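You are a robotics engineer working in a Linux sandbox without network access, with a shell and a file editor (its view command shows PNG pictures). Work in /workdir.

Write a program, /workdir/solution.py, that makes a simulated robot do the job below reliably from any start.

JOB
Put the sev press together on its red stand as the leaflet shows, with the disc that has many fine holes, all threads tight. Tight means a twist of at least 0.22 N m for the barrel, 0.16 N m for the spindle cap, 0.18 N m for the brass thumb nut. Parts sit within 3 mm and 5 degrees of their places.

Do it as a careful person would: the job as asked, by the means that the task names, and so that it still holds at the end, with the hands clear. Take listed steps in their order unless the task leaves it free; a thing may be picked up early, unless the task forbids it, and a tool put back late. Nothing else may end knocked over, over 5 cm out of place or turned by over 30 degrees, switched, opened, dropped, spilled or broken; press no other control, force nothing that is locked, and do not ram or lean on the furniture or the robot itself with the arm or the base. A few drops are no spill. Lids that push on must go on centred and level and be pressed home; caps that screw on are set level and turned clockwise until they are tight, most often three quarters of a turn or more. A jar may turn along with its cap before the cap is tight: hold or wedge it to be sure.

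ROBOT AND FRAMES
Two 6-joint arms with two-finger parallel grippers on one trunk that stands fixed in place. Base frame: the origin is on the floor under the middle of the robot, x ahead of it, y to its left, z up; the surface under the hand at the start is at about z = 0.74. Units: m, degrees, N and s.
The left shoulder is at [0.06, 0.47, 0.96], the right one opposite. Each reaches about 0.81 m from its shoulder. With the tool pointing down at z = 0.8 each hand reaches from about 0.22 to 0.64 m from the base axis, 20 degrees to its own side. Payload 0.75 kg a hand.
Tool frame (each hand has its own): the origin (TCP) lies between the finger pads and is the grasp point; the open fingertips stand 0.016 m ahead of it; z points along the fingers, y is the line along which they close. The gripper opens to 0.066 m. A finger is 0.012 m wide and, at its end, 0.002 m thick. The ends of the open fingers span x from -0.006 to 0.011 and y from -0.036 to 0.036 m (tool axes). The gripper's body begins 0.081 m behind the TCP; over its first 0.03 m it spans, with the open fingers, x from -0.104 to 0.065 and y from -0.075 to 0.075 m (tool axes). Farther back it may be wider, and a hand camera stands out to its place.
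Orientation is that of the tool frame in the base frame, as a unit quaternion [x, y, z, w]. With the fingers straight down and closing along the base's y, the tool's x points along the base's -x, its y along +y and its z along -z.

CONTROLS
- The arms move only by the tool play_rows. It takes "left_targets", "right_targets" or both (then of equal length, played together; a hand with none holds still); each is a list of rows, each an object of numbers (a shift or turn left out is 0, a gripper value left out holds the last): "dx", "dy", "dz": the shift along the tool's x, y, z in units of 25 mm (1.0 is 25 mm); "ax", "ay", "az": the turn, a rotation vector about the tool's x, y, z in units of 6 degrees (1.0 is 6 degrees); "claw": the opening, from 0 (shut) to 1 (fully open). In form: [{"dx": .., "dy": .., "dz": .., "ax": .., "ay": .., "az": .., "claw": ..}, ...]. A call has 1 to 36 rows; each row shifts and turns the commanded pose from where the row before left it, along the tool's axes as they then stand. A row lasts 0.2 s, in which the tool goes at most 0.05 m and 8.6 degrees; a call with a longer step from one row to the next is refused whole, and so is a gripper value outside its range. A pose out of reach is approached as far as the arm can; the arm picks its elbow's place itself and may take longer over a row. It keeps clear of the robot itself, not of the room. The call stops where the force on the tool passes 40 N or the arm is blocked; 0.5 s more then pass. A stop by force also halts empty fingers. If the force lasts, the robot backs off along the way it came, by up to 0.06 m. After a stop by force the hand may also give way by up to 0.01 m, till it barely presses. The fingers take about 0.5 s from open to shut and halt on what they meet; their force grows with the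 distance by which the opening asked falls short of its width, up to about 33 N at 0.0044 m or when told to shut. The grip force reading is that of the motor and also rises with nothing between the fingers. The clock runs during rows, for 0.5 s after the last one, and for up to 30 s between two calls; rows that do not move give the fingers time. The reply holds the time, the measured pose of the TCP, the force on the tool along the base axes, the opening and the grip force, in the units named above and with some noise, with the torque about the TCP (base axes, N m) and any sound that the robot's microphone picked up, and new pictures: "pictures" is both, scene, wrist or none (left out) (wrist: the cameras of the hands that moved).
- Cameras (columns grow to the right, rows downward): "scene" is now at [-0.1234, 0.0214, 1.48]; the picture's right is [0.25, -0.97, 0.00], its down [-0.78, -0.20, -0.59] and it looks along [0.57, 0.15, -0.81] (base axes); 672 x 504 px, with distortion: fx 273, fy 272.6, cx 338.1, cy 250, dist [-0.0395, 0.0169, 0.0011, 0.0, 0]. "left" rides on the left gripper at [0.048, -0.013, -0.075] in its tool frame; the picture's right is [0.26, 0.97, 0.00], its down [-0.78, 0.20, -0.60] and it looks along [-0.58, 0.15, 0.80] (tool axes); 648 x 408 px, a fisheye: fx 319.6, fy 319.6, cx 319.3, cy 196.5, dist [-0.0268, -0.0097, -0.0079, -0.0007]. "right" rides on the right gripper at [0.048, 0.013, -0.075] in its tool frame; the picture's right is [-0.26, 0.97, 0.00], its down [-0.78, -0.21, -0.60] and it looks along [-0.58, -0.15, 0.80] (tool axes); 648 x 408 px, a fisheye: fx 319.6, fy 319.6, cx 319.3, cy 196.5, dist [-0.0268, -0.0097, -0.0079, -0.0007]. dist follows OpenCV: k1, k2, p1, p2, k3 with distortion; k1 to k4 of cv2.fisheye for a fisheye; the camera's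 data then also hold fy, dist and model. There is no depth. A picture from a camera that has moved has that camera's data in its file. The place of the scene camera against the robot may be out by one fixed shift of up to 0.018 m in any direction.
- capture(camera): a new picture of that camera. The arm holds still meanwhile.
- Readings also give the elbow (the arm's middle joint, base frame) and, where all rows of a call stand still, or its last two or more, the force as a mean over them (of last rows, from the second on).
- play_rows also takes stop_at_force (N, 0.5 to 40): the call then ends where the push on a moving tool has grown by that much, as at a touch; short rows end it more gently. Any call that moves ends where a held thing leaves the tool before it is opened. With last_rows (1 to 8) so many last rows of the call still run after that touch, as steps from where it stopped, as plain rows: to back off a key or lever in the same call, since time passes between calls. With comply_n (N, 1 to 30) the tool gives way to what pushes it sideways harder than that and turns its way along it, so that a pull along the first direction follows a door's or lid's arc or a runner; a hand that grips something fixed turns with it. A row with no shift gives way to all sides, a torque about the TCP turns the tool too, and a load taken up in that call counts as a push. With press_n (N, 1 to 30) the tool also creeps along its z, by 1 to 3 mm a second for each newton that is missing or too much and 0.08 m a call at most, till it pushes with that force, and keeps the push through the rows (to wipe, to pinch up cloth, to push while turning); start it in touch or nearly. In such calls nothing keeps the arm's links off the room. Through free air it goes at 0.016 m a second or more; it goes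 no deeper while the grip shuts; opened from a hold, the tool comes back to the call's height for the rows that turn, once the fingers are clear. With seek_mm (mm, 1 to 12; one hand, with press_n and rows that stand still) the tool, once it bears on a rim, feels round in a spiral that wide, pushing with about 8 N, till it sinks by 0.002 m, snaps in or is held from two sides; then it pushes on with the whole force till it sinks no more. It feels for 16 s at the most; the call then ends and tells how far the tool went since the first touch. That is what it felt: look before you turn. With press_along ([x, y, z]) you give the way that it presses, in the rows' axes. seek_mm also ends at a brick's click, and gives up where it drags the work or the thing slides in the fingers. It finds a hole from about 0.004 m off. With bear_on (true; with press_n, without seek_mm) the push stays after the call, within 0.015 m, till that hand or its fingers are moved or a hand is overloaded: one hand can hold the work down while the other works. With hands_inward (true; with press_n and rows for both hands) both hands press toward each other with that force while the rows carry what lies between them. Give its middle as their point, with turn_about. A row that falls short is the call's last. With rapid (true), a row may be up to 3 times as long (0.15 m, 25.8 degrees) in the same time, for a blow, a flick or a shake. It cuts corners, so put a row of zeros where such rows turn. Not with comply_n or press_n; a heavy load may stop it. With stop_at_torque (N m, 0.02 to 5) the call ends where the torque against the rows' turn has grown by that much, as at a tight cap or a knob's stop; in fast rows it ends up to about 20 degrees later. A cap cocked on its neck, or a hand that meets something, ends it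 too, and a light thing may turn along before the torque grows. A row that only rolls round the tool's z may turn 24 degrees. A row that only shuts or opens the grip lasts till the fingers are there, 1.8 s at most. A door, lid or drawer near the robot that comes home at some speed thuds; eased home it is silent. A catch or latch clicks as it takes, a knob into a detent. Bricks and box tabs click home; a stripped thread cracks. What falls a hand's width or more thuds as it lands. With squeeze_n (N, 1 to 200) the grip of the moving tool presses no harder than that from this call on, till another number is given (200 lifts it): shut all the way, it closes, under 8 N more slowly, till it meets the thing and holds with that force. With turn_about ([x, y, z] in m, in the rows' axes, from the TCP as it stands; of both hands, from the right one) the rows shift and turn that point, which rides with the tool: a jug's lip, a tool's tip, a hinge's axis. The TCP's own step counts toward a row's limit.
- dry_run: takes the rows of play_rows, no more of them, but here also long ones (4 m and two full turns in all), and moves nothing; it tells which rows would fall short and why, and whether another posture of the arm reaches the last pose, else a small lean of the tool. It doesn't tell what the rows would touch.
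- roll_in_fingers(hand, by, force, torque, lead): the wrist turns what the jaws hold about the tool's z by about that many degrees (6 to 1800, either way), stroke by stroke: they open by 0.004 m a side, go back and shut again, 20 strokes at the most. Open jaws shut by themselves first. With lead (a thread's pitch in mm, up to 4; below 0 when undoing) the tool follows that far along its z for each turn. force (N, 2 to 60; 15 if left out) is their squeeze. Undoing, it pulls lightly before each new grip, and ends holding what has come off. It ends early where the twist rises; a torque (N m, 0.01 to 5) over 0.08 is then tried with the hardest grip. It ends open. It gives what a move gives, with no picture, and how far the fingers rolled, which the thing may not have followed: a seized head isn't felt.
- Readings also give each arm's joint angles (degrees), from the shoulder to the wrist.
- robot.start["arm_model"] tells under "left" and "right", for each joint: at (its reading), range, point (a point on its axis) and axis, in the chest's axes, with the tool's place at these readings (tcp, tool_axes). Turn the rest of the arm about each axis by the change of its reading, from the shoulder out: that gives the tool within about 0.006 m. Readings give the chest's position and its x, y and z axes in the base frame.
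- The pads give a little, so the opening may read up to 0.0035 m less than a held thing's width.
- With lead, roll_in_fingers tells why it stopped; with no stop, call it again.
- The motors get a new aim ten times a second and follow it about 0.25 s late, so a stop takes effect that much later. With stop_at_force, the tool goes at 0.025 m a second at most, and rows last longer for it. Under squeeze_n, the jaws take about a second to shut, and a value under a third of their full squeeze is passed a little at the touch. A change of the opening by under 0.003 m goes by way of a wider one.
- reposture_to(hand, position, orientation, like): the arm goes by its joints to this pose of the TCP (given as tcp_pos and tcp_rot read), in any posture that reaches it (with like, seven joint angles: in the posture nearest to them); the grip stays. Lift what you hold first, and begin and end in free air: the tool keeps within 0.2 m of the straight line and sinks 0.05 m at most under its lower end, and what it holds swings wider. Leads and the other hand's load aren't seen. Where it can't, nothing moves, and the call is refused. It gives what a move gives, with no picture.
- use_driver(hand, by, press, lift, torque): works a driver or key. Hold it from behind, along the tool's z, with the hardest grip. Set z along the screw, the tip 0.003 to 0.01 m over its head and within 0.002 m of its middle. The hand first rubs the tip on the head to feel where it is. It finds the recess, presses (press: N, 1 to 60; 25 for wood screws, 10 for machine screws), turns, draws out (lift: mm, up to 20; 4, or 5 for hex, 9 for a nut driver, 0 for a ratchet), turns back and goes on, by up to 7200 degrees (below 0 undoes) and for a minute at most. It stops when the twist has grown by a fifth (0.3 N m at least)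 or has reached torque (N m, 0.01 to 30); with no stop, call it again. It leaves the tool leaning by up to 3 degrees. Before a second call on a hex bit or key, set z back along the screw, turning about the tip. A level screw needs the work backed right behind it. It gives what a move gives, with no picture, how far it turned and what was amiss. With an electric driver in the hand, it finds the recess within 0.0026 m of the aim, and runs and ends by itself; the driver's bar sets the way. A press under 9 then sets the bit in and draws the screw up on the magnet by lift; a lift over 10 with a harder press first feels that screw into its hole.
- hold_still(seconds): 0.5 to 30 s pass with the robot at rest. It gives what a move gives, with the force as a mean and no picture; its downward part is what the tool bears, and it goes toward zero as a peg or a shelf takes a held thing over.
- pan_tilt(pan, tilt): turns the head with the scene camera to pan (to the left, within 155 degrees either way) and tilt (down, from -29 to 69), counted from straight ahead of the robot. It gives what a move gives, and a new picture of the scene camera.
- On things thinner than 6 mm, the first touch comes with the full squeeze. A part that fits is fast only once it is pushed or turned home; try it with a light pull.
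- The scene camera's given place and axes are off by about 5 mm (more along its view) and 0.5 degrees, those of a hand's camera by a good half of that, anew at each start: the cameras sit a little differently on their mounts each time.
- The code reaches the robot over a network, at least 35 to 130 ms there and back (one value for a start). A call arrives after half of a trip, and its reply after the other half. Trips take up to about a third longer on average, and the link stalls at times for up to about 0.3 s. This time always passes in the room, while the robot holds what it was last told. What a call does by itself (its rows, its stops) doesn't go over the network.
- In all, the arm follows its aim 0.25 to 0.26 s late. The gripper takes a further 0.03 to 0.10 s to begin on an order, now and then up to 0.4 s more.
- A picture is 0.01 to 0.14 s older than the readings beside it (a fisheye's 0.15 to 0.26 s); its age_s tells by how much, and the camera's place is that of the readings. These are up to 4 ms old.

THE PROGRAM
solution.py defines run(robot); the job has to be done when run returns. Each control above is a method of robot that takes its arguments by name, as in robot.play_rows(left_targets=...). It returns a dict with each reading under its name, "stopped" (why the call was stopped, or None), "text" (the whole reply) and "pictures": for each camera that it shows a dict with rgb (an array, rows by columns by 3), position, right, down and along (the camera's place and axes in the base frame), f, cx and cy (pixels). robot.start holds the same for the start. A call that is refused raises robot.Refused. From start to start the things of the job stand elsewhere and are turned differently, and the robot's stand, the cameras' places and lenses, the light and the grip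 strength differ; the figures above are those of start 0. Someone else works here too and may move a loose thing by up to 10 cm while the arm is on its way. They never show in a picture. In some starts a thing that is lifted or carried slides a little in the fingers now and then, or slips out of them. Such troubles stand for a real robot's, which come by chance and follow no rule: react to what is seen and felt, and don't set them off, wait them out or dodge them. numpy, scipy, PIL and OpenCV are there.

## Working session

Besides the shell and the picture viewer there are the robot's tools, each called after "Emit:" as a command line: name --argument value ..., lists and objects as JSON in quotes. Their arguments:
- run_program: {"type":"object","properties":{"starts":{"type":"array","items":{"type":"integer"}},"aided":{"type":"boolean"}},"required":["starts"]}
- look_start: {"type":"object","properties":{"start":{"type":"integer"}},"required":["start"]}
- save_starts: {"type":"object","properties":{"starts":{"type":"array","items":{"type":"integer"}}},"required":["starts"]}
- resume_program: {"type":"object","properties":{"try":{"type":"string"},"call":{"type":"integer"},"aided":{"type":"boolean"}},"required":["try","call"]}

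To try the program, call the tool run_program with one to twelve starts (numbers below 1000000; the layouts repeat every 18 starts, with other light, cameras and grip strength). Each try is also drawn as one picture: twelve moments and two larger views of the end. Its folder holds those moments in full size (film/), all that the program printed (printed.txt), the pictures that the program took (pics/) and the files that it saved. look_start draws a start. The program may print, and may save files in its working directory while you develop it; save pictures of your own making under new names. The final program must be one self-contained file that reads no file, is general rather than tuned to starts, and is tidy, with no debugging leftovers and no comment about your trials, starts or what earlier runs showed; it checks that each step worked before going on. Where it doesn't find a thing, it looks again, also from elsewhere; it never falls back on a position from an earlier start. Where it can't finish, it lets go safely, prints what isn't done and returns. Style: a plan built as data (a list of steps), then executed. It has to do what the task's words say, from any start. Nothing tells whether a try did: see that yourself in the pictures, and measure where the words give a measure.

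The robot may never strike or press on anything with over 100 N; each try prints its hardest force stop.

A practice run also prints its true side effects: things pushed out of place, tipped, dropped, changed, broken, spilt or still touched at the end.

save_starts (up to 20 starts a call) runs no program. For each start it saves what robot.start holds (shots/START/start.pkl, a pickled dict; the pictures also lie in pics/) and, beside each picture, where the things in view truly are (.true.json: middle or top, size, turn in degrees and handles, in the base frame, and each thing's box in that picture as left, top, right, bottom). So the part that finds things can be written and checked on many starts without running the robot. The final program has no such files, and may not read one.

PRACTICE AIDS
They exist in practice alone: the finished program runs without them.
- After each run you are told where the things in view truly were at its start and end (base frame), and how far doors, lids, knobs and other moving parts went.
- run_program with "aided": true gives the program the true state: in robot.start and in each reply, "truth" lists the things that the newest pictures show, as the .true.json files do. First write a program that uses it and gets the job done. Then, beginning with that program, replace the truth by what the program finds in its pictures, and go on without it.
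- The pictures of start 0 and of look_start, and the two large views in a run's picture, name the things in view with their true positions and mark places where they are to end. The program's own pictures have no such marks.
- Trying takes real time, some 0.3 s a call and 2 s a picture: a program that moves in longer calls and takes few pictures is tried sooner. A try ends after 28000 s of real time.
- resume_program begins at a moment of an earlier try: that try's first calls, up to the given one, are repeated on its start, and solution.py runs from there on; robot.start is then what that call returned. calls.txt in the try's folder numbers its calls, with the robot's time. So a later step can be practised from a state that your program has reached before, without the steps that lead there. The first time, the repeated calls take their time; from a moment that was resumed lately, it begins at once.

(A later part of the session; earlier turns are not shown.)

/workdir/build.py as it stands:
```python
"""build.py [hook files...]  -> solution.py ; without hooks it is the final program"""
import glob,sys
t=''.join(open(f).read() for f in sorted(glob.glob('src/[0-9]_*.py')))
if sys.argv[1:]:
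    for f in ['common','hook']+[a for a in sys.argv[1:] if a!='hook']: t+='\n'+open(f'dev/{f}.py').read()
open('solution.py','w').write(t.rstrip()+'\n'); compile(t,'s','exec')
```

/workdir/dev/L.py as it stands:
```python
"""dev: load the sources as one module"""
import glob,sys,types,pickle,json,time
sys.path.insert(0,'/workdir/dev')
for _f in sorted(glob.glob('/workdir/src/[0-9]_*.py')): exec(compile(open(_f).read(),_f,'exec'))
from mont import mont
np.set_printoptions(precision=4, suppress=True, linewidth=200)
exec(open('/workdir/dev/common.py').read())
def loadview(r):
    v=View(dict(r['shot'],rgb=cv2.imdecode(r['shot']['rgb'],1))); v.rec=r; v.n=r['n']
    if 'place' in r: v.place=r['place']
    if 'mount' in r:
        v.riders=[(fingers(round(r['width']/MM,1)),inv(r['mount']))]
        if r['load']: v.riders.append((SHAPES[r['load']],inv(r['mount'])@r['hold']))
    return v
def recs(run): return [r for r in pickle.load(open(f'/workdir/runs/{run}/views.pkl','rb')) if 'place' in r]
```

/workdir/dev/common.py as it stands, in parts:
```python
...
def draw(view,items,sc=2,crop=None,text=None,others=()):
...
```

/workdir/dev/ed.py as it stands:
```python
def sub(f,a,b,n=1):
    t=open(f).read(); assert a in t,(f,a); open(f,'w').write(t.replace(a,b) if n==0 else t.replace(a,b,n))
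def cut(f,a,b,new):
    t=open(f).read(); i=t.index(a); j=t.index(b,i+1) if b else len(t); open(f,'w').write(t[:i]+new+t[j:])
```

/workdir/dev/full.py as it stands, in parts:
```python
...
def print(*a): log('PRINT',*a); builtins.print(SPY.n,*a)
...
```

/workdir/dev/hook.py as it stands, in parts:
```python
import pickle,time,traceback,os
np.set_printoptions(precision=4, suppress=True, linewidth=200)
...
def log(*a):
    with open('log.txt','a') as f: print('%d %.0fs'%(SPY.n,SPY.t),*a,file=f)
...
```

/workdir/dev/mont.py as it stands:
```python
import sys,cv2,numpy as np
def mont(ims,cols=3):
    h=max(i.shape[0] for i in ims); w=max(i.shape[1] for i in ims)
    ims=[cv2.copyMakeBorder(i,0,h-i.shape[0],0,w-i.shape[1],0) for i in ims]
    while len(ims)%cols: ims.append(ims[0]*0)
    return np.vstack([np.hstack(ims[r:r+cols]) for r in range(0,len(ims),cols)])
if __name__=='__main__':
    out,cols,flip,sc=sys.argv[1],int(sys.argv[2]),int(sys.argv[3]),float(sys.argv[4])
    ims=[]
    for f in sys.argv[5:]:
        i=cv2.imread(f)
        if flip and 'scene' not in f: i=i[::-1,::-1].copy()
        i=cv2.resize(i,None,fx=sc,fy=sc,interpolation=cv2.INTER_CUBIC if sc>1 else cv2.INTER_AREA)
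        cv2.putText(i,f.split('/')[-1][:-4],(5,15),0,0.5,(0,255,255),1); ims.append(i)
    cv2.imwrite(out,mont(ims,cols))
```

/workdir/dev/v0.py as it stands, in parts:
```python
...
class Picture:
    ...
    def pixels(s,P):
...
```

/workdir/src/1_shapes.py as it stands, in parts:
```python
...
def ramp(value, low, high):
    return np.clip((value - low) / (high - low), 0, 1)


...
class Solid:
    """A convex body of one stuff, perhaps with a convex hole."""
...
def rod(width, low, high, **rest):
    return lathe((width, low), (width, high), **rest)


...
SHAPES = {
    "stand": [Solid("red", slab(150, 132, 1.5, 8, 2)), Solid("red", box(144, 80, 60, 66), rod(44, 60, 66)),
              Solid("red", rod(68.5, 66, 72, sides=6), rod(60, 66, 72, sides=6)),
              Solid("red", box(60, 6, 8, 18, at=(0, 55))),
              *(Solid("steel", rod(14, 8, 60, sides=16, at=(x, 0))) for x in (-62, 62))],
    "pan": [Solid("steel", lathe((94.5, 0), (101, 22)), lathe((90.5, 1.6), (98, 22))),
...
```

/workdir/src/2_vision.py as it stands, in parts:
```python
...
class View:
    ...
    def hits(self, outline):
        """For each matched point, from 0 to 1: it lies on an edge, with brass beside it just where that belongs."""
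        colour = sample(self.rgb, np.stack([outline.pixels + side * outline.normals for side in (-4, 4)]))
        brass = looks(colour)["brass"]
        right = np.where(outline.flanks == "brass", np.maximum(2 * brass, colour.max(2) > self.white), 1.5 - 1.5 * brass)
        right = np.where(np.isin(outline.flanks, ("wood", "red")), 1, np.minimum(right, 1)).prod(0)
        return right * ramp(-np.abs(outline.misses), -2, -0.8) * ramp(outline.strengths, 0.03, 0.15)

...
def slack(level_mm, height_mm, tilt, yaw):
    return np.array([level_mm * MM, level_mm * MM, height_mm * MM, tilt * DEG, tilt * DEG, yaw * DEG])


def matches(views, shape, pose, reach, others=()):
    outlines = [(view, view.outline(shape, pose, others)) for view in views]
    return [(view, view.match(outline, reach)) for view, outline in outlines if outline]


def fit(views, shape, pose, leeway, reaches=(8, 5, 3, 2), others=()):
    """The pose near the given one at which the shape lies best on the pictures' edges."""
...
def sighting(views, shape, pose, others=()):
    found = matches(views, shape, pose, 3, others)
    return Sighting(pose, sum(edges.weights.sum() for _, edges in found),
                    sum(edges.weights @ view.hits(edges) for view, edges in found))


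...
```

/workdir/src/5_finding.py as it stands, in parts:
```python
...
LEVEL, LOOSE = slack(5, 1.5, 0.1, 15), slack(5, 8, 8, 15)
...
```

Emit:
run_program --starts '[23,34]' --aided true

```text
start 23: the program crashed; ended at 106 s after 38 calls; force stops 0; side effects: none; picture: runs/012_start23/film.png
truly, at the start (base frame, m): press stand middle [0.427, 0.194, 0.776], turned -90.0 degrees; catch pan middle [0.462, 0.565, 0.755], turned 164.0 degrees; six-sided ring middle [0.389, 0.05, 0.752], turned -90.0 degrees; fine-holed disc middle [0.317, 0.475, 0.759], turned -93.0 degrees; piston middle [0.394, -0.03, 0.76], turned -90.0 degrees; cross handle middle [0.363, -0.101, 0.751], turned -166.0 degrees; barrel middle [0.569, -0.069, 0.784], turned 15.0 degrees; spindle cap middle [0.432, -0.198, 0.784], turned -151.0 degrees; brass thumb nut middle [0.318, 0.192, 0.749], turned -48.0 degrees; slit disc middle [0.314, 0.398, 0.759], turned -93.0 degrees; green tray middle [0.389, 0.472, 0.749], turned -93.0 degrees; grey tray middle [0.389, -0.025, 0.748], turned -90.0 degrees; star disc middle [0.321, 0.553, 0.759], turned -93.0 degrees; leaflet middle [0.671, 0.194, 0.873], turned -91.0 degrees
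truly, at the end (base frame, m): press stand middle [0.427, 0.194, 0.776], turned -90.0 degrees; catch pan middle [0.462, 0.565, 0.755], turned 164.0 degrees; six-sided ring middle [0.389, 0.05, 0.752], turned -90.0 degrees; fine-holed disc middle [0.317, 0.475, 0.759], turned -93.0 degrees; piston middle [0.394, -0.03, 0.76], turned -90.0 degrees; cross handle middle [0.363, -0.101, 0.751], turned -166.0 degrees; barrel middle [0.569, -0.069, 0.784], turned 15.0 degrees; spindle cap middle [0.432, -0.198, 0.784], turned -151.0 degrees; brass thumb nut middle [0.318, 0.192, 0.749], turned -48.0 degrees; grey tray middle [0.389, -0.025, 0.748], turned -90.0 degrees; star disc middle [0.321, 0.553, 0.759], turned -93.0 degrees; green tray middle [0.389, 0.472, 0.749], turned -93.0 degrees; slit disc middle [0.314, 0.398, 0.759], turned -93.0 degrees; leaflet middle [0.671, 0.194, 0.873], turned -91.0 degrees
Traceback (most recent call last):
  File "solution.py", line 1780, in run
    try: _run(robot)
         ~~~~^^^^^^^
  File "solution.py", line 1635, in run
    fitter.get_ready()
    ~~~~~~~~~~~~~~~~^^
  File "solution.py", line 1601, in get_ready
    if self.calibrate():
       ~~~~~~~~~~~~~~^^
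  File "solution.py", line 1751, in g
    if after: after(s,r,b,*a,**k)
              ~~~~~^^^^^^^^^^^^^^
  File "solution.py", line 1760, in <lambda>
    wrap(Cell,'calibrate',lambda c,r,b:(log('CAL',r,[(a.offsets/DEG).round(1) for a in c.arms],ds(tp('stand'),c.places['stand'])),mark(c,'cal0')))
                                        ~~~^^^^^^^^^^^^^^^^^^^^^^^^^^^^^^^^^^^^^^^^^^^^^^^^^^^^^^^^^^^^^^^^^^^^^^^^^^^^^^^^^^^^^^
  File "solution.py", line 1700, in log
    with open('log.txt','a') as f: print('%d %.0fs'%(SPY.n,SPY.t),*a,file=f)
                                   ~~~~~^^^^^^^^^^^^^^^^^^^^^^^^^^^^^^^^^^^^
TypeError: print() got an unexpected keyword argument 'file'

During handling of the above exception, another exception occurred:

Traceback (most recent call last):
  File "solution.py", line 1731, in run
    try: body(SPY)
         ~~~~^^^^^
  File "solution.py", line 1782, in run
    ~~~^^^^^^^^^^^^^^^^^^^^^^^^^^^^^^^^^^^^^^^^^^^^^^^^^^^^^
  File "solution.py", line 1700, in log
    with open('log.txt','a') as f: print('%d %.0fs'%(SPY.n,SPY.t),*a,file=f)
                                   ~~~~~^^^^^^^^^^^^^^^^^^^^^^^^^^^^^^^^^^^^
TypeError: print() got an unexpected keyword argument 'file'

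During handling of the above exception, another exception occurred:

Traceback (most recent call last):
  File "solution.py", line 1732, in run
    except Exception: log(traceback.format_exc()); print(traceback.format_exc()[-600:])
                      ~~~^^^^^^^^^^^^^^^^^^^^^^^^
  File "solution.py", line 1700, in log
    with open('log.txt','a') as f: print('%d %.0fs'%(SPY.n,SPY.t),*a,file=f)
                                   ~~~~~^^^^^^^^^^^^^^^^^^^^^^^^^^^^^^^^^^^^
TypeError: print() got an unexpected keyword argument 'file'

start 34: the program crashed; ended at 107 s after 38 calls; force stops 0; side effects: none; picture: runs/012_start34/film.png
truly, at the start (base frame, m): press stand middle [0.376, 0.222, 0.776], turned -120.0 degrees; catch pan middle [0.413, 0.537, 0.755], turned 17.0 degrees; six-sided ring middle [0.538, -0.041, 0.748], turned -180.0 degrees; fine-holed disc middle [0.311, 0.472, 0.759], turned -73.0 degrees; piston middle [0.463, 0.034, 0.76], turned -141.0 degrees; cross handle middle [0.386, -0.015, 0.751], turned 84.0 degrees; barrel middle [0.27, -0.198, 0.784], turned -61.0 degrees; spindle cap middle [0.459, -0.095, 0.788], turned -90.0 degrees; brass thumb nut middle [0.47, -0.199, 0.749], turned -173.0 degrees; grey tray middle [0.389, -0.025, 0.748], turned -90.0 degrees; slit disc middle [0.335, 0.398, 0.759], turned -73.0 degrees; leaflet middle [0.666, 0.254, 0.873], turned -84.0 degrees; folded yellow t-shirt middle [0.433, -0.509, 0.77], turned -89.0 degrees; folded yellow t-shirt middle [0.437, -0.505, 0.75], turned -91.0 degrees
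truly, at the end (base frame, m): press stand middle [0.376, 0.222, 0.776], turned -120.0 degrees; catch pan middle [0.413, 0.537, 0.755], turned 17.0 degrees; six-sided ring middle [0.538, -0.041, 0.748], turned -180.0 degrees; fine-holed disc middle [0.311, 0.472, 0.759], turned -73.0 degrees; piston middle [0.463, 0.034, 0.76], turned -141.0 degrees; cross handle middle [0.386, -0.015, 0.751], turned 84.0 degrees; barrel middle [0.27, -0.198, 0.784], turned -61.0 degrees; spindle cap middle [0.459, -0.095, 0.788], turned -90.0 degrees; grey tray middle [0.389, -0.025, 0.748], turned -90.0 degrees; star disc middle [0.288, 0.546, 0.759], turned -73.0 degrees; green tray middle [0.38, 0.494, 0.749], turned -73.0 degrees; slit disc middle [0.335, 0.398, 0.759], turned -73.0 degrees; leaflet middle [0.666, 0.254, 0.873], turned -84.0 degrees
Traceback (most recent call last):
  File "solution.py", line 1780, in run
    try: _run(robot)
         ~~~~^^^^^^^
  File "solution.py", line 1635, in run
    fitter.get_ready()
    ~~~~~~~~~~~~~~~~^^
  File "solution.py", line 1601, in get_ready
    if self.calibrate():
       ~~~~~~~~~~~~~~^^
  File "solution.py", line 1751, in g
    if after: after(s,r,b,*a,**k)
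              ~~~~~^^^^^^^^^^^^^^
  File "solution.py", line 1760, in <lambda>
    wrap(Cell,'calibrate',lambda c,r,b:(log('CAL',r,[(a.offsets/DEG).round(1) for a in c.arms],ds(tp('stand'),c.places['stand'])),mark(c,'cal0')))
                                        ~~~^^^^^^^^^^^^^^^^^^^^^^^^^^^^^^^^^^^^^^^^^^^^^^^^^^^^^^^^^^^^^^^^^^^^^^^^^^^^^^^^^^^^^^
  File "solution.py", line 1700, in log
    with open('log.txt','a') as f: print('%d %.0fs'%(SPY.n,SPY.t),*a,file=f)
                                   ~~~~~^^^^^^^^^^^^^^^^^^^^^^^^^^^^^^^^^^^^
TypeError: print() got an unexpected keyword argument 'file'

During handling of the above exception, another exception occurred:

Traceback (most recent call last):
  File "solution.py", line 1731, in run
    try: body(SPY)
         ~~~~^^^^^
  File "solution.py", line 1782, in run
    ~~~^^^^^^^^^^^^^^^^^^^^^^^^^^^^^^^^^^^^^^^^^^^^^^^^^^^^^
  File "solution.py", line 1700, in log
    with open('log.txt','a') as f: print('%d %.0fs'%(SPY.n,SPY.t),*a,file=f)
                                   ~~~~~^^^^^^^^^^^^^^^^^^^^^^^^^^^^^^^^^^^^
TypeError: print() got an unexpected keyword argument 'file'

During handling of the above exception, another exception occurred:

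Traceback (most recent call last):
  File "solution.py", line 1732, in run
    except Exception: log(traceback.format_exc()); print(traceback.format_exc()[-600:])
                      ~~~^^^^^^^^^^^^^^^^^^^^^^^^
  File "solution.py", line 1700, in log
    with open('log.txt','a') as f: print('%d %.0fs'%(SPY.n,SPY.t),*a,file=f)
                                   ~~~~~^^^^^^^^^^^^^^^^^^^^^^^^^^^^^^^^^^^^
TypeError: print() got an unexpected keyword argument 'file'
```

```bash
cd /workdir && python3 - <<'E'
exec(open('dev/ed.py').read())
sub('dev/hook.py',"as f: print('%d","as f: builtins.print('%d")
sub('dev/hook.py',"import pickle,","import builtins,pickle,")
sub('dev/full.py',"        if after: after(s,r,b,*a,**k)\n","""        try:
            if after: after(s,r,b,*a,**k)
        except Exception as e: log('HOOKERR',name,repr(e))
""")
E
python3 -m pyflakes solution.py 2>&1 | head; python3 build.py full
```

```text
python3.13: No module named pyflakes
```

Emit:
run_program --starts '[23,34]' --aided true

```text
start 23: the program ran to its end; ended at 2679 s after 1098 calls; force stops 0; side effects: none; picture: runs/013_start23/film.png
truly, at the start (base frame, m): press stand middle [0.427, 0.194, 0.776], turned -90.0 degrees; catch pan middle [0.462, 0.565, 0.755], turned 164.0 degrees; six-sided ring middle [0.389, 0.05, 0.752], turned -90.0 degrees; fine-holed disc middle [0.317, 0.475, 0.759], turned -93.0 degrees; piston middle [0.394, -0.03, 0.76], turned -90.0 degrees; cross handle middle [0.363, -0.101, 0.751], turned -166.0 degrees; barrel middle [0.569, -0.069, 0.784], turned 15.0 degrees; spindle cap middle [0.432, -0.198, 0.784], turned -151.0 degrees; brass thumb nut middle [0.318, 0.192, 0.749], turned -48.0 degrees; slit disc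 middle [0.314, 0.398, 0.759], turned -93.0 degrees; green tray middle [0.389, 0.472, 0.749], turned -93.0 degrees; grey tray middle [0.389, -0.025, 0.748], turned -90.0 degrees; star disc middle [0.321, 0.553, 0.759], turned -93.0 degrees; leaflet middle [0.671, 0.194, 0.873], turned -91.0 degrees
truly, at the end (base frame, m): press stand middle [0.427, 0.194, 0.776], turned -90.0 degrees; catch pan middle [0.404, 0.194, 0.759], turned -90.0 degrees; six-sided ring middle [0.427, 0.193, 0.814], turned -90.0 degrees; fine-holed disc middle [0.426, 0.193, 0.811], turned -123.0 degrees; piston middle [0.394, -0.03, 0.76], turned -90.0 degrees; cross handle middle [0.363, -0.101, 0.751], turned -166.0 degrees; barrel middle [0.375, 0.045, 0.788], turned 20.0 degrees; spindle cap middle [0.432, -0.198, 0.784], turned -151.0 degrees; brass thumb nut middle [0.318, 0.192, 0.749], turned -48.0 degrees; star disc middle [0.321, 0.553, 0.759], turned -93.0 degrees; folded yellow t-shirt middle [0.433, -0.509, 0.77], turned -89.0 degrees; green tray middle [0.389, 0.472, 0.749], turned -93.0 degrees; folded yellow t-shirt middle [0.437, -0.505, 0.75], turned -91.0 degrees; slit disc middle [0.314, 0.398, 0.759], turned -93.0 degrees; blue basket middle [0.664, -0.538, 0.757], turned 0.0 degrees
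297 Trouble: the barrel is not to be found; trying again.
411 Trouble: the barrel is not to be found; trying again.
525 Trouble: the barrel is not to be found; trying again.
639 Trouble: the barrel is not to be found; trying again.
753 Trouble: the barrel is not to be found; trying again.
867 Trouble: the barrel is not to be found; trying again.
981 Trouble: the barrel is not to be found; trying again.
1095 Trouble: the barrel is not to be found; trying again.
1095 Giving up: the barrel could not be mounted. Not mounted: barrel, piston, cap, handle, nut.

start 34: the program ran to its end; ended at 2754 s after 1130 calls; force stops 0; side effects: none; picture: runs/013_start34/film.png
truly, at the start (base frame, m): press stand middle [0.376, 0.222, 0.776], turned -120.0 degrees; catch pan middle [0.413, 0.537, 0.755], turned 17.0 degrees; six-sided ring middle [0.538, -0.041, 0.748], turned -180.0 degrees; fine-holed disc middle [0.311, 0.472, 0.759], turned -73.0 degrees; piston middle [0.463, 0.034, 0.76], turned -141.0 degrees; cross handle middle [0.386, -0.015, 0.751], turned 84.0 degrees; barrel middle [0.27, -0.198, 0.784], turned -61.0 degrees; spindle cap middle [0.459, -0.095, 0.788], turned -90.0 degrees; brass thumb nut middle [0.47, -0.199, 0.749], turned -173.0 degrees; grey tray middle [0.389, -0.025, 0.748], turned -90.0 degrees; slit disc middle [0.335, 0.398, 0.759], turned -73.0 degrees; leaflet middle [0.666, 0.254, 0.873], turned -84.0 degrees; folded yellow t-shirt middle [0.433, -0.509, 0.77], turned -89.0 degrees; folded yellow t-shirt middle [0.437, -0.505, 0.75], turned -91.0 degrees
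truly, at the end (base frame, m): press stand middle [0.376, 0.221, 0.776], turned -120.0 degrees; catch pan middle [0.359, 0.232, 0.759], turned -121.0 degrees; six-sided ring middle [0.375, 0.221, 0.814], turned -120.0 degrees; fine-holed disc middle [0.374, 0.221, 0.811], turned -109.0 degrees; piston middle [0.462, 0.034, 0.76], turned -141.0 degrees; cross handle middle [0.385, -0.015, 0.751], turned 84.0 degrees; barrel middle [0.301, -0.047, 0.788], turned -55.0 degrees; spindle cap middle [0.459, -0.095, 0.788], turned -90.0 degrees; brass thumb nut middle [0.47, -0.199, 0.749], turned -173.0 degrees; star disc middle [0.288, 0.546, 0.759], turned -73.0 degrees; folded yellow t-shirt middle [0.433, -0.509, 0.77], turned -89.0 degrees; green tray middle [0.38, 0.494, 0.749], turned -73.0 degrees; folded yellow t-shirt middle [0.437, -0.505, 0.75], turned -91.0 degrees; slit disc middle [0.335, 0.398, 0.759], turned -73.0 degrees; blue basket middle [0.664, -0.538, 0.757], turned 0.0 degrees
329 Trouble: the barrel is not to be found; trying again.
443 Trouble: the barrel is not to be found; trying again.
557 Trouble: the barrel is not to be found; trying again.
671 Trouble: the barrel is not to be found; trying again.
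785 Trouble: the barrel is not to be found; trying again.
899 Trouble: the barrel is not to be found; trying again.
1013 Trouble: the barrel is not to be found; trying again.
1127 Trouble: the barrel is not to be found; trying again.
1127 Giving up: the barrel could not be mounted. Not mounted: barrel, piston, cap, handle, nut.
```

```bash
cd /workdir && awk '$1<262' runs/013_start23/log.txt | cut -c1-230; tail -3 runs/013_start23/log.txt | cut -c1-600
```

```text
38 106s CAL True [array([ 0. , -0. , -0.1, -0.2,  0.6,  5.6]), array([ 0.5,  0.1, -0.3, -0.6, -0.1,  7.2])] [-1.4 0.3 -0.1 | 0.0 -0.0 0.1]
38 106s HOOKERR calibrate PicklingError("Can't pickle <class '<run_path>.Arm'>: import of module '<run_path>' failed")
61 154s seek disc 11 36 0.93/29 (-360.8 -105.8 19.7 y91.1 l0.0) true (-281.0 -110.0 18.0 y-3.0 t0)
61 154s seek spare disc 11 36 0.94/21 (-204.2 -113.1 19.4 y91.6 l0.0) true (-204.0 -113.0 18.0 y-3.0 t0)
61 154s seek other spare disc 11 36 0.92/18 (-282.3 -109.5 19.6 y90.2 l0.0) true (-359.0 -106.0 18.0 y-3.0 t0)
61 154s seek ring 11 36 0.77/66 (144.5 -37.8 3.8 y120.1 l0.0) true (144.0 -38.0 4.0 y0.0 t0)
61 154s seek barrel 11 36 0.64/30 (262.5 142.1 -0.8 y92.0 l0.0) true (263.0 142.0 0.0 y105.0 t0)
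61 154s seek cap 11 36 0.79/76 (392.6 6.3 0.2 y93.1 l0.0) true (392.0 5.0 0.0 y-61.0 t0)
61 154s seek handle 11 36 0.65/43 (296.5 -65.5 3.9 y104.3 l0.0) true (295.0 -64.0 4.0 y-76.0 t0)
61 154s seek pan 11 36 0.78/87 (-347.9 28.0 7.1 y-105.9 l0.0) true (-348.4 28.5 4.0 y-106.0 t0)
61 154s seek piston 11 36 0.78/33 (223.9 -32.0 3.6 y91.4 l0.0) true (224.0 -33.0 4.0 y0.0 t0)
61 154s seek nut 11 36 0.79/15 (2.9 -110.0 0.4 y90.5 l0.0) true (2.0 -109.0 0.0 y42.0 t0)
61 154s SURVEY [] stand[-0.0 0.0 0.0  leaflet[5.6 -2.1 2.1  green tray[3.0 2.6 1.8  grey tray[2.6 1.5 -0.4  disc[0.5 1.3 1.6  spare disc[6.8 156.8 1.7  other spare disc[-6.8 -154.8 1.3  ring[0.2 -0.5 -0.2  barrel[0.1 0.5 -0.8  cap
61 154s HOOKERR survey PicklingError("Can't pickle <class '<run_path>.Arm'>: import of module '<run_path>' failed")
67 202s seek pan 2 1 0.81/96 (-347.1 28.9 5.7 y-105.9 l0.0) true (-348.4 28.5 4.0 y-106.0 t0)
67 202s PICK left pan tilt (0, 0) eff 0.19 open 32 (453.8 541.5 745.5 y164.2 l0.0)
69 212s confirm pan 0.69 [1.5 0.6 -2.4 | 0.0 -0.0 0.2]
71 214s confirm pan 0.67 [-0.0 -0.4 0.3 | -0.0 0.0 0.2]
76 219s advance left 0.3 [-1.2 -0.1 0.3 | -0.4 0.5 -0.2] P 5.0 
80 223s inhand pan [0.2 0.3 -0.3 | -0.0 -0.0 0.5] 0.82 (-347.6 29.6 31.4 y-106.0 l0.5) true (-348.4 28.5 31.0 y-106.0 t0) w 0.0169
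83 232s inhand pan [0.2 0.2 -0.2 | -0.0 -0.0 -0.1] 0.70 (-6.1 -106.4 89.0 y0.1 l1.4) true (-5.0 -106.5 88.0 y0.0 t2) w 0.0169
83 232s press 1 0.01 0.73/23 [1.3 1.4 -0.3 | -0.0 0.0 -0.3] true (427.0 194.0 740.0 y-90.0 l0.0)
85 235s inhand pan [0.3 -0.2 -0.2 | -0.0 -0.0 0.1] 0.72 (-0.6 -106.1 27.9 y-0.1 l0.4) true (-0.6 -104.5 28.0 y-1.0 t1) w 0.0169
85 235s press 1 0.01 0.69/98 [0.2 -0.2 -0.4 | 0.1 -0.3 -0.4] true (427.0 194.0 740.0 y-90.0 l0.0)
87 237s inhand pan [-1.4 -0.1 -0.1 | 0.0 -0.0 0.0] 0.66 (0.5 -82.8 27.4 y0.0 l0.2) true (-0.6 -82.5 27.0 y-1.0 t1) w 0.0169
87 237s press 1 0.01 0.62/96 [-1.1 -0.7 0.2 | -0.0 -0.0 0.9] true (427.0 194.0 740.0 y-90.0 l0.0)
89 240s inhand pan [1.3 -1.1 -4.4 | 0.2 -2.0 0.4] 0.68 (0.6 -61.6 31.9 y-0.7 l2.0) true (0.0 -60.5 27.0 y0.0 t0) w 0.0169
89 240s press 1 0.01 0.88/90 [-3.8 -0.4 1.9 | 0.1 0.0 -0.6] true (427.0 194.0 740.0 y-90.0 l0.0)
91 242s inhand pan [-0.1 0.1 0.0 | 0.0 -0.0 -0.1] 0.53 (0.5 -30.1 27.5 y0.0 l0.2) true (0.0 -33.5 21.0 y0.0 t2) w 0.0169
91 242s press 1 0.01 0.77/108 [3.2 0.8 1.0 | 0.0 -0.0 0.3] true (427.0 194.0 740.0 y-90.0 l0.0)
93 244s inhand pan [-0.6 0.1 1.3 | 0.1 0.3 0.0] 0.64 (-0.3 -5.0 25.9 y-0.2 l0.6) true (-1.0 -5.5 20.0 y0.0 t3) w 0.0169
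93 244s press 1 0.01 0.87/159 [0.1 -0.2 1.0 | 0.1 -0.1 -0.1] true (427.0 194.0 740.0 y-90.0 l0.0)
99 250s advance left 0.7 [0.6 -0.6 0.7 | 0.2 -0.1 -0.2] P 9.9 (0.0 0.5 8.0 y0.0 t0)
106 265s press 2 0.015 0.86/462 [-0.1 -0.5 0.0 | 0.0 -0.3 -0.0] true (427.0 194.0 740.0 y-90.0 l0.0)
106 265s INSPECT pan True (0.0 -0.0 8.0 y-0.2 l0.0) true (0.0 0.5 8.0 y0.0 t0)
106 265s HOOKERR carry_out PicklingError("Can't pickle <class '<run_path>.Arm'>: import of module '<run_path>' failed")
112 280s seek ring 2 1 0.64/45 (143.2 -38.0 3.8 y120.0 l0.0) true (144.0 -38.0 4.0 y0.0 t0)
112 280s PICK left ring tilt (0, 0) eff 0.04 open 66 (387.4 51.2 743.6 y30.0 l0.0)
114 286s confirm ring 0.70 [0.3 0.0 0.0 | 0.0 -0.0 -0.0]
116 288s confirm ring 0.67 [0.0 0.1 0.1 | 0.0 -0.0 0.1]
121 293s advance left 0.8 [0.8 -1.7 0.8 | -0.4 -0.2 -0.0] P 3.6 
125 297s inhand ring [-0.1 0.1 -0.0 | -0.0 -0.0 0.3] 0.62 (142.9 -37.7 31.4 y119.7 l0.4) true (144.0 -38.0 31.0 y0.0 t0) w 0.0575
127 302s inhand ring [-0.0 -0.1 -0.0 | -0.0 -0.0 -0.1] 0.63 (-0.1 -1.0 97.1 y120.2 l0.4) true (0.0 -1.0 96.0 y0.0 t0) w 0.0575
127 302s press 1 0.01 0.81/165 [-0.4 0.3 0.7 | 0.1 -0.1 0.1] true (427.0 194.0 740.0 y-90.0 l0.0)
129 304s inhand ring [-0.0 -0.0 -0.0 | -0.0 -0.0 -0.1] 0.65 (1.6 0.6 82.2 y120.2 l0.1) true (1.0 0.0 81.0 y0.0 t0) w 0.0575
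129 304s press 1 0.01 0.80/164 [-0.1 -0.1 0.6 | 0.1 -0.1 -0.0] true (427.0 194.0 740.0 y-90.0 l0.0)
138 313s advance left 0.7 [0.9 -0.6 0.7 | 0.0 -0.1 -0.1] P 12.5 (1.0 0.0 66.0 y0.0 t0)
145 326s press 2 0.015 0.64/399 [0.7 -0.3 -0.5 | -0.1 -0.3 0.0] true (427.0 194.0 740.0 y-90.0 l0.0)
145 326s INSPECT ring True (-0.0 0.0 66.0 y119.9 l0.0) true (1.0 0.0 66.0 y0.0 t0)
145 326s HOOKERR carry_out PicklingError("Can't pickle <class '<run_path>.Arm'>: import of module '<run_path>' failed")
151 340s seek disc 2 1 0.87/38 (-281.1 -109.9 19.5 y89.7 l0.0) true (-281.0 -110.0 18.0 y-3.0 t0)
151 340s PICK left disc tilt (0, 0) eff 0.00 open 63 (315.5 475.3 759.3 y-0.2 l0.0)
153 347s confirm disc 0.89 [-0.4 0.1 -0.2 | 0.0 0.0 0.9]
155 349s confirm disc 0.94 [0.3 0.0 -0.1 | 0.0 0.0 -0.8]
159 353s advance left 0.8 [-0.1 -0.1 0.8 | 0.0 0.1 0.0] P 7.6 
162 356s inhand disc [-0.3 0.0 0.2 | 0.0 0.0 0.2] 0.94 (-281.0 -111.4 47.1 y89.5 l0.7) true (-281.0 -111.0 45.0 y-3.0 t1) w 0.0477
164 361s inhand disc [-0.2 -0.0 0.1 | -0.0 0.0 -0.3] 0.85 (-1.8 4.7 109.4 y60.9 l0.8) true (-2.0 5.0 108.0 y-32.0 t0) w 0.0477
164 361s press 1 0.01 0.64/175 [-0.9 -0.2 1.0 | 0.4 0.0 0.1] true (427.0 194.0 740.0 y-90.0 l0.0)
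166 363s inhand disc [0.0 -0.0 -0.0 | 0.0 0.0 -0.1] 0.46 (-2.1 -1.0 90.6 y60.0 l0.7) true (-2.0 -2.0 90.0 y-33.0 t1) w 0.0477
166 363s press 1 0.01 0.64/220 [0.3 0.1 0.8 | 0.4 -0.0 0.0] true (427.0 194.0 740.0 y-90.0 l0.0)
168 366s advance left 13.2 [0.2 0.0 13.2 | 0.2 0.2 -0.0] P 5.3 (1.0 -1.0 82.0 y-33.0 t1)
175 379s press 2 0.015 0.70/494 [0.6 -0.8 -0.6 | 0.3 -0.6 -0.2] true (427.0 194.0 740.0 y-90.0 l0.0)
175 379s INSPECT disc True (-0.0 0.0 70.0 y60.0 l0.0) true (1.0 -1.0 70.0 y-33.0 t0)
175 379s HOOKERR carry_out PicklingError("Can't pickle <class '<run_path>.Arm'>: import of module '<run_path>' failed")
182 398s seek barrel 2 1 0.64/31 (261.0 143.5 -1.2 y88.9 l0.0) true (263.0 142.0 0.0 y105.0 t0)
182 398s PICK right barrel tilt (-30, 0) eff 0.57 open 64 (569.2 -67.5 738.7 y-1.1 l0.0)
184 404s confirm barrel 0.59 [0.1 0.1 0.3 | 0.0 0.0 -2.4]
186 405s confirm barrel 0.62 [-0.1 -0.2 0.7 | 0.0 -0.0 -2.4]
192 411s advance left 0.8 [0.4 1.3 1.6 | 0.5 -0.2 0.1] P 4.2 
198 417s inhand barrel [-1.1 -0.5 0.1 | -0.0 0.0 0.3] 0.57 (262.5 140.9 21.6 y83.9 l1.2) true (264.0 139.0 21.0 y105.0 t1) w 0.0496
198 417s LAY right barrel (375.0 45.0 743.5 y-1.1 l0.0)
200 421s inhand barrel [0.0 -0.1 0.0 | 0.0 0.0 -0.1] 0.49 (154.9 -51.4 28.8 y88.8 l1.1) true (155.0 -54.0 28.0 y110.0 t1) w 0.0496
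205 426s advance left 0.7 [0.7 0.8 0.7 | 0.0 -0.0 -0.3] P 3.4 (149.0 -52.0 4.0 y110.0 t0)
213 448s seek barrel 2 1 0.43/-2 (146.4 -50.4 1.1 y83.2 l0.9) true (149.0 -52.0 4.0 y110.0 t0)
213 448s seek barrel 2 9 0.00/0 (-11.6 -0.6 72.0 y90.0 l0.0) true (149.0 -52.0 4.0 y110.0 t0)
237 507s seek barrel 11 36 0.54/16 (147.8 -51.2 3.7 y87.6 l0.0) true (149.0 -52.0 4.0 y110.0 t0)
237 507s SURVEY [] stand[0.0 0.0 0.0  leaflet[5.6 -0.8 2.1  green tray[0.7 1.2 1.8  grey tray[0.6 3.3 -0.4  spare disc[-0.4 0.9 1.4  other spare disc[-0.4 2.5 1.7  cap[1.2 0.9 0.2  handle[1.6 0.0 -0.1  piston[1.6 1.1 -0.4  nut[0.8
237 507s HOOKERR survey PicklingError("Can't pickle <class '<run_path>.Arm'>: import of module '<run_path>' failed")
241 520s seek barrel 2 1 0.43/-1 (150.8 -49.3 -0.0 y87.8 l2.7) true (149.0 -52.0 4.0 y110.0 t0)
241 520s seek barrel 2 9 0.06/-8 (-18.4 43.7 19.5 y90.1 l0.0) true (149.0 -52.0 4.0 y110.0 t0)
1098 2679s FINAL pan(0.0 0.5 8.0 y0.0 t0) ring(1.0 0.0 66.0 y0.0 t0) disc(1.0 -1.0 70.0 y-33.0 t0) barrel(149.0 -52.0 4.0 y110.0 t0) piston(224.0 -33.0 4.0 y0.0 t0) cap(392.0 5.0 0.0 y-61.0 t0) handle(295.0 -64.0 4.0 y-76.0 t0) nut(2.0 -109.0 0.0 y42.0 t0)
1098 2679s CPU {'travel': 10, 'calibrate': 16, 'put_down': 0, 'review': 102, 'seek': 168, 'survey': 171, 'way_in': 4, 'grips': 2, 'confirm': 1, 'advance': 0, 'check_load': 4, 'pick': 3, 'find_press': 4, 'inspect': 2, 'carry_out': 283, 'from_above': 1, 'stroke': 5, 'best_laying': 2, 'lay_down': 0} ['VmHWM:\t  448544 kB\n']
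1098 2679s END cpu 336 real 3154 {'play_rows': [627.0, 2127.0], 'pan_tilt': [1.0, 2.0], 'capture': [470.0, 694.0]}
```

```bash
cd /workdir && export OPENBLAS_NUM_THREADS=1 && cat > dev/show.py <<'E'
"""show.py run:n[,n..] ... : draws the noted items on the views taken at these calls"""
exec(open('/workdir/dev/L.py').read())
import os
ims=[]; W=int(os.environ.get('W',500)); SC=float(os.environ.get('SC',2)); COLS=int(os.environ.get('COLS',3)); only=os.environ.get('ONLY')
for a in sys.argv[1:]:
    run,ns=a.split(':'); R=recs(run)
    for n in ns.split(','):
        lo,hi=(int(x) for x in (n.split('-')*2)[:2])
        for r in R:
            if lo<=r['n']<=hi:
                v=loadview(r); its={}
                for k,p in r.get('items',[]): its.setdefault(k,p)
                if only: its={k:p for k,p in its.items() if k in only}
                it=[(SHAPES[k],p) for k,p in its.items()]
                im=draw(v,it,SC,(W,W) if it else None,f"{run[4:]} {r['n']}",it)
                if not it: im=cv2.resize(im,(W,W*im.shape[0]//im.shape[1])); im=np.vstack([im,np.zeros((W-len(im),W,3),np.uint8)])
                ims.append(im)
ims+=[ims[0]*0]*(-len(ims)%COLS)
cv2.imwrite('/tmp/s.png',np.vstack([np.hstack(ims[i:i+COLS]) for i in range(0,len(ims),COLS)]))
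E
grep -n 'seek barrel 2 1' runs/013_start34/log.txt | head -5 | cut -c1-150; W=440 COLS=4 python3 dev/show.py 013_start23:209-213,239-241,179-186
```

```text
76:217 472s seek barrel 2 1 0.56/19 (418.0 115.9 -0.3 y122.6 l0.0) true (415.9 117.7 0.0 y59.0 t0)
85:245 529s seek barrel 2 1 0.48/5 (269.9 67.8 3.5 y113.2 l0.0) true (269.6 69.0 4.0 y65.0 t0)
90:273 600s seek barrel 2 1 0.46/2 (269.6 68.2 3.6 y117.4 l0.0) true (269.6 69.0 4.0 y65.0 t0)
95:301 671s seek barrel 2 1 0.47/3 (269.1 67.8 3.5 y113.0 l0.0) true (269.6 69.0 4.0 y65.0 t0)
100:329 742s seek barrel 2 1 0.48/6 (269.6 68.1 3.1 y119.3 l0.0) true (269.6 69.0 4.0 y65.0 t0)
```

View /tmp/s.png

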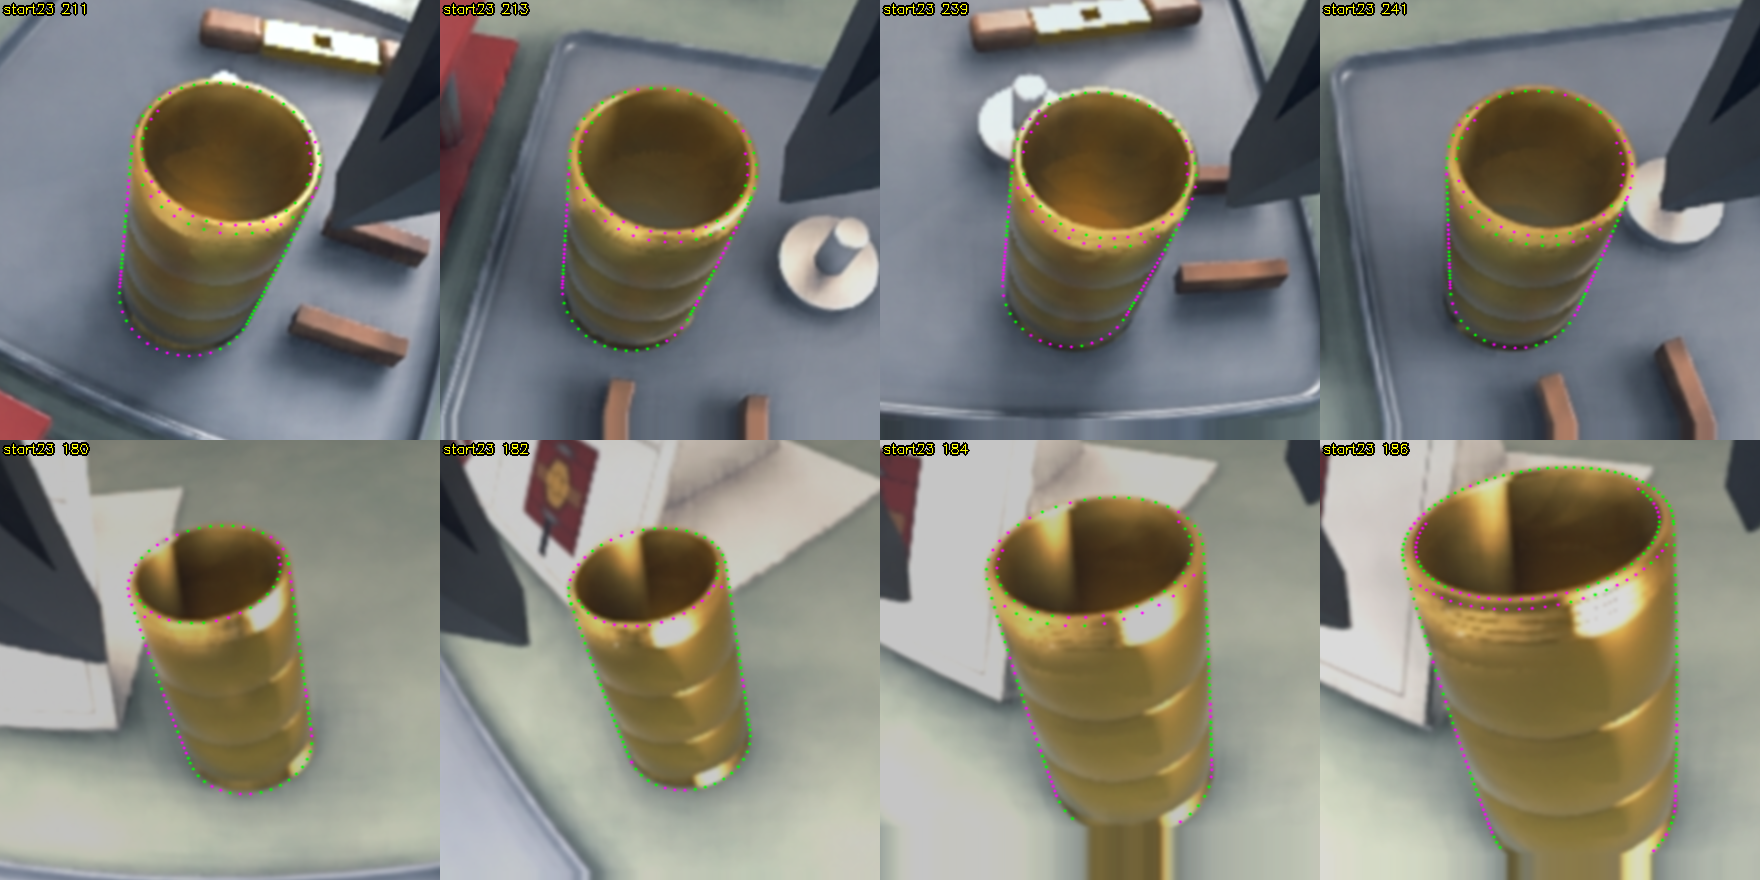

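```bash
cd /workdir && export OPENBLAS_NUM_THREADS=1 && cat > dev/dims3.py <<'E'
"""tune dimensions on noted items"""
exec(open('/workdir/dev/L.py').read())
def cases(name,runs,lo=0,hi=1e9,maxn=30):
    out=[]
    for run in runs:
        for r in recs(run):
            ps_=[p for k,p in r.get('items',[]) if k==name]
            if ps_ and lo<=r['n']<=hi: out.append((r,ps_[0]))
    out=out[::max(1,len(out)//maxn)]
    res=[]
    for r,p in out:
        v=loadview(r); v.riders=v.riders[:1] if r['load']==name else v.riders
        o={}
        for k,q in r['items']:
            if k!=name: o.setdefault(k,q)
        res.append((v,p,[(SHAPES[k],q) for k,q in o.items()]))
    return res
def score(C,shape,lee=slack(5,1.0,0.1,15)):
    return np.array([sighting([v],shape,fit([v],shape,p,lee,(4,2),o),o).share for v,p,o in C])
def tune(C,make,x,steps=(1,.5,.25)):
    x=dict(x); best=score(C,make(**x)).mean(); print('start %.3f'%best)
    for st in steps:
        for k in x:
            for sg in (1,-1):
                ok=False
                while True:
                    y=dict(x); y[k]+=sg*st
                    try: s=score(C,make(**y)).mean()
                    except Exception: break
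                    if s>best+5e-4: best,x,ok=s,y,True
                    else: break
                if ok: break
        print('%.3f'%best,x,flush=True)
    print(np.sort(score(C,make(**x))).round(2)); return x
E
cat > /tmp/t.py <<'E'
exec(open('/workdir/dev/dims3.py').read())
C=cases('barrel',['013_start23','013_start34'],0,305); print(len(C))
tune(C,lambda D,d,H:[Solid("brass", rod(D, 0, H), rod(d, 0, H))],dict(D=50,d=45,H=88))
tune(C,lambda D,d,T,B,a,b:[Solid("brass", rod(w, lo, hi), rod(d, lo, hi)) for w,lo,hi in ((B,0,a),(D,a,b),(T,b,88))],dict(D=49,d=44,T=50,B=50,a=10,b=78))
E
python3 /tmp/t.py
```

```text
26
start 0.498
0.503 {'D': 49, 'd': 45, 'H': 88}
0.511 {'D': 49.5, 'd': 45, 'H': 87.5}
0.512 {'D': 49.5, 'd': 45.25, 'H': 87.5}
[0.31 0.39 0.45 0.45 0.45 0.46 0.46 0.46 0.46 0.48 0.48 0.48 0.48 0.49 0.49 0.51 0.51 0.52 0.58 0.59 0.6  0.6  0.62 0.63 0.67 0.72]
start 0.422
0.477 {'D': 49, 'd': 45, 'T': 50, 'B': 48, 'a': 9, 'b': 83}
0.483 {'D': 49, 'd': 44.5, 'T': 50, 'B': 48, 'a': 9, 'b': 83.5}
0.483 {'D': 49, 'd': 44.5, 'T': 50, 'B': 48, 'a': 9, 'b': 83.5}
[0.36 0.37 0.39 0.41 0.43 0.43 0.44 0.44 0.45 0.45 0.47 0.47 0.47 0.47 0.47 0.48 0.49 0.49 0.51 0.52 0.54 0.56 0.56 0.58 0.65 0.66]
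```

```bash
cd /workdir && export OPENBLAS_NUM_THREADS=1 && cat > /tmp/t.py <<'E'
exec(open('/workdir/dev/dims3.py').read())
C=cases('barrel',['013_start23'],180,241)+cases('barrel',['013_start34'],240,246)
S=[Solid("brass", rod(49.5, 0, 88), rod(44.5, 0, 88))]
ims=[]
for v,p,o in C:
    p=fit([v],S,p,LEVEL); e=matches([v],S,p,3)[0][1]; w=e.weights/e.weights.sum()
    m=ramp(-np.abs(e.misses),-2,-.8); s=ramp(e.strengths,.03,.15); h=v.hits(e)
    mm,ss=e.misses,e.strengths; e.misses=mm*0; e.strengths=ss*0+1; r=v.hits(e)
    print(v.n,'hit %.2f miss %.2f strength %.2f colour %.2f'%(w@h,w@m,w@s,w@r))
    if v.n in (186,213,245):
        sc=4; im=cv2.resize(np.clip(v.rgb,0,255).astype(np.uint8)[:,:,::-1],None,fx=sc,fy=sc,interpolation=cv2.INTER_CUBIC)
        for q,n,a,b,c in zip(e.pixels,e.normals,mm,s,r):
            f=lambda q:tuple(((q+.5)*sc-.5).round().astype(int))
            cv2.line(im,f(q),f(q+a*n),(255,255,255),1); cv2.circle(im,f(q),2,(255*(c<.5),255*(c>=.5 and b>=.5),255*(b<.5)) if 0 else (int(255*(c<.5)),int(255*(c>=.5 and b>=.5)),int(255*(b<.5))),-1)
        c=(e.pixels.min(0)+e.pixels.max(0))/2*sc; ims.append(cv2.getRectSubPix(im,(600,800),tuple(map(float,c)))[::-1,::-1])
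cv2.imwrite('/tmp/s.png',np.hstack(ims))
E
python3 /tmp/t.py
```

```text
180 hit 0.70 miss 0.81 strength 0.89 colour 0.89
182 hit 0.76 miss 0.90 strength 0.92 colour 0.89
184 hit 0.60 miss 0.79 strength 0.83 colour 0.79
186 hit 0.64 miss 0.78 strength 0.85 colour 0.79
198 hit 0.58 miss 0.78 strength 0.81 colour 0.73
200 hit 0.52 miss 0.80 strength 0.73 colour 0.63
211 hit 0.46 miss 0.84 strength 0.71 colour 0.59
213 hit 0.46 miss 0.78 strength 0.71 colour 0.60
239 hit 0.45 miss 0.67 strength 0.70 colour 0.62
241 hit 0.44 miss 0.74 strength 0.71 colour 0.60
243 hit 0.43 miss 0.62 strength 0.73 colour 0.63
245 hit 0.53 miss 0.80 strength 0.77 colour 0.69
```

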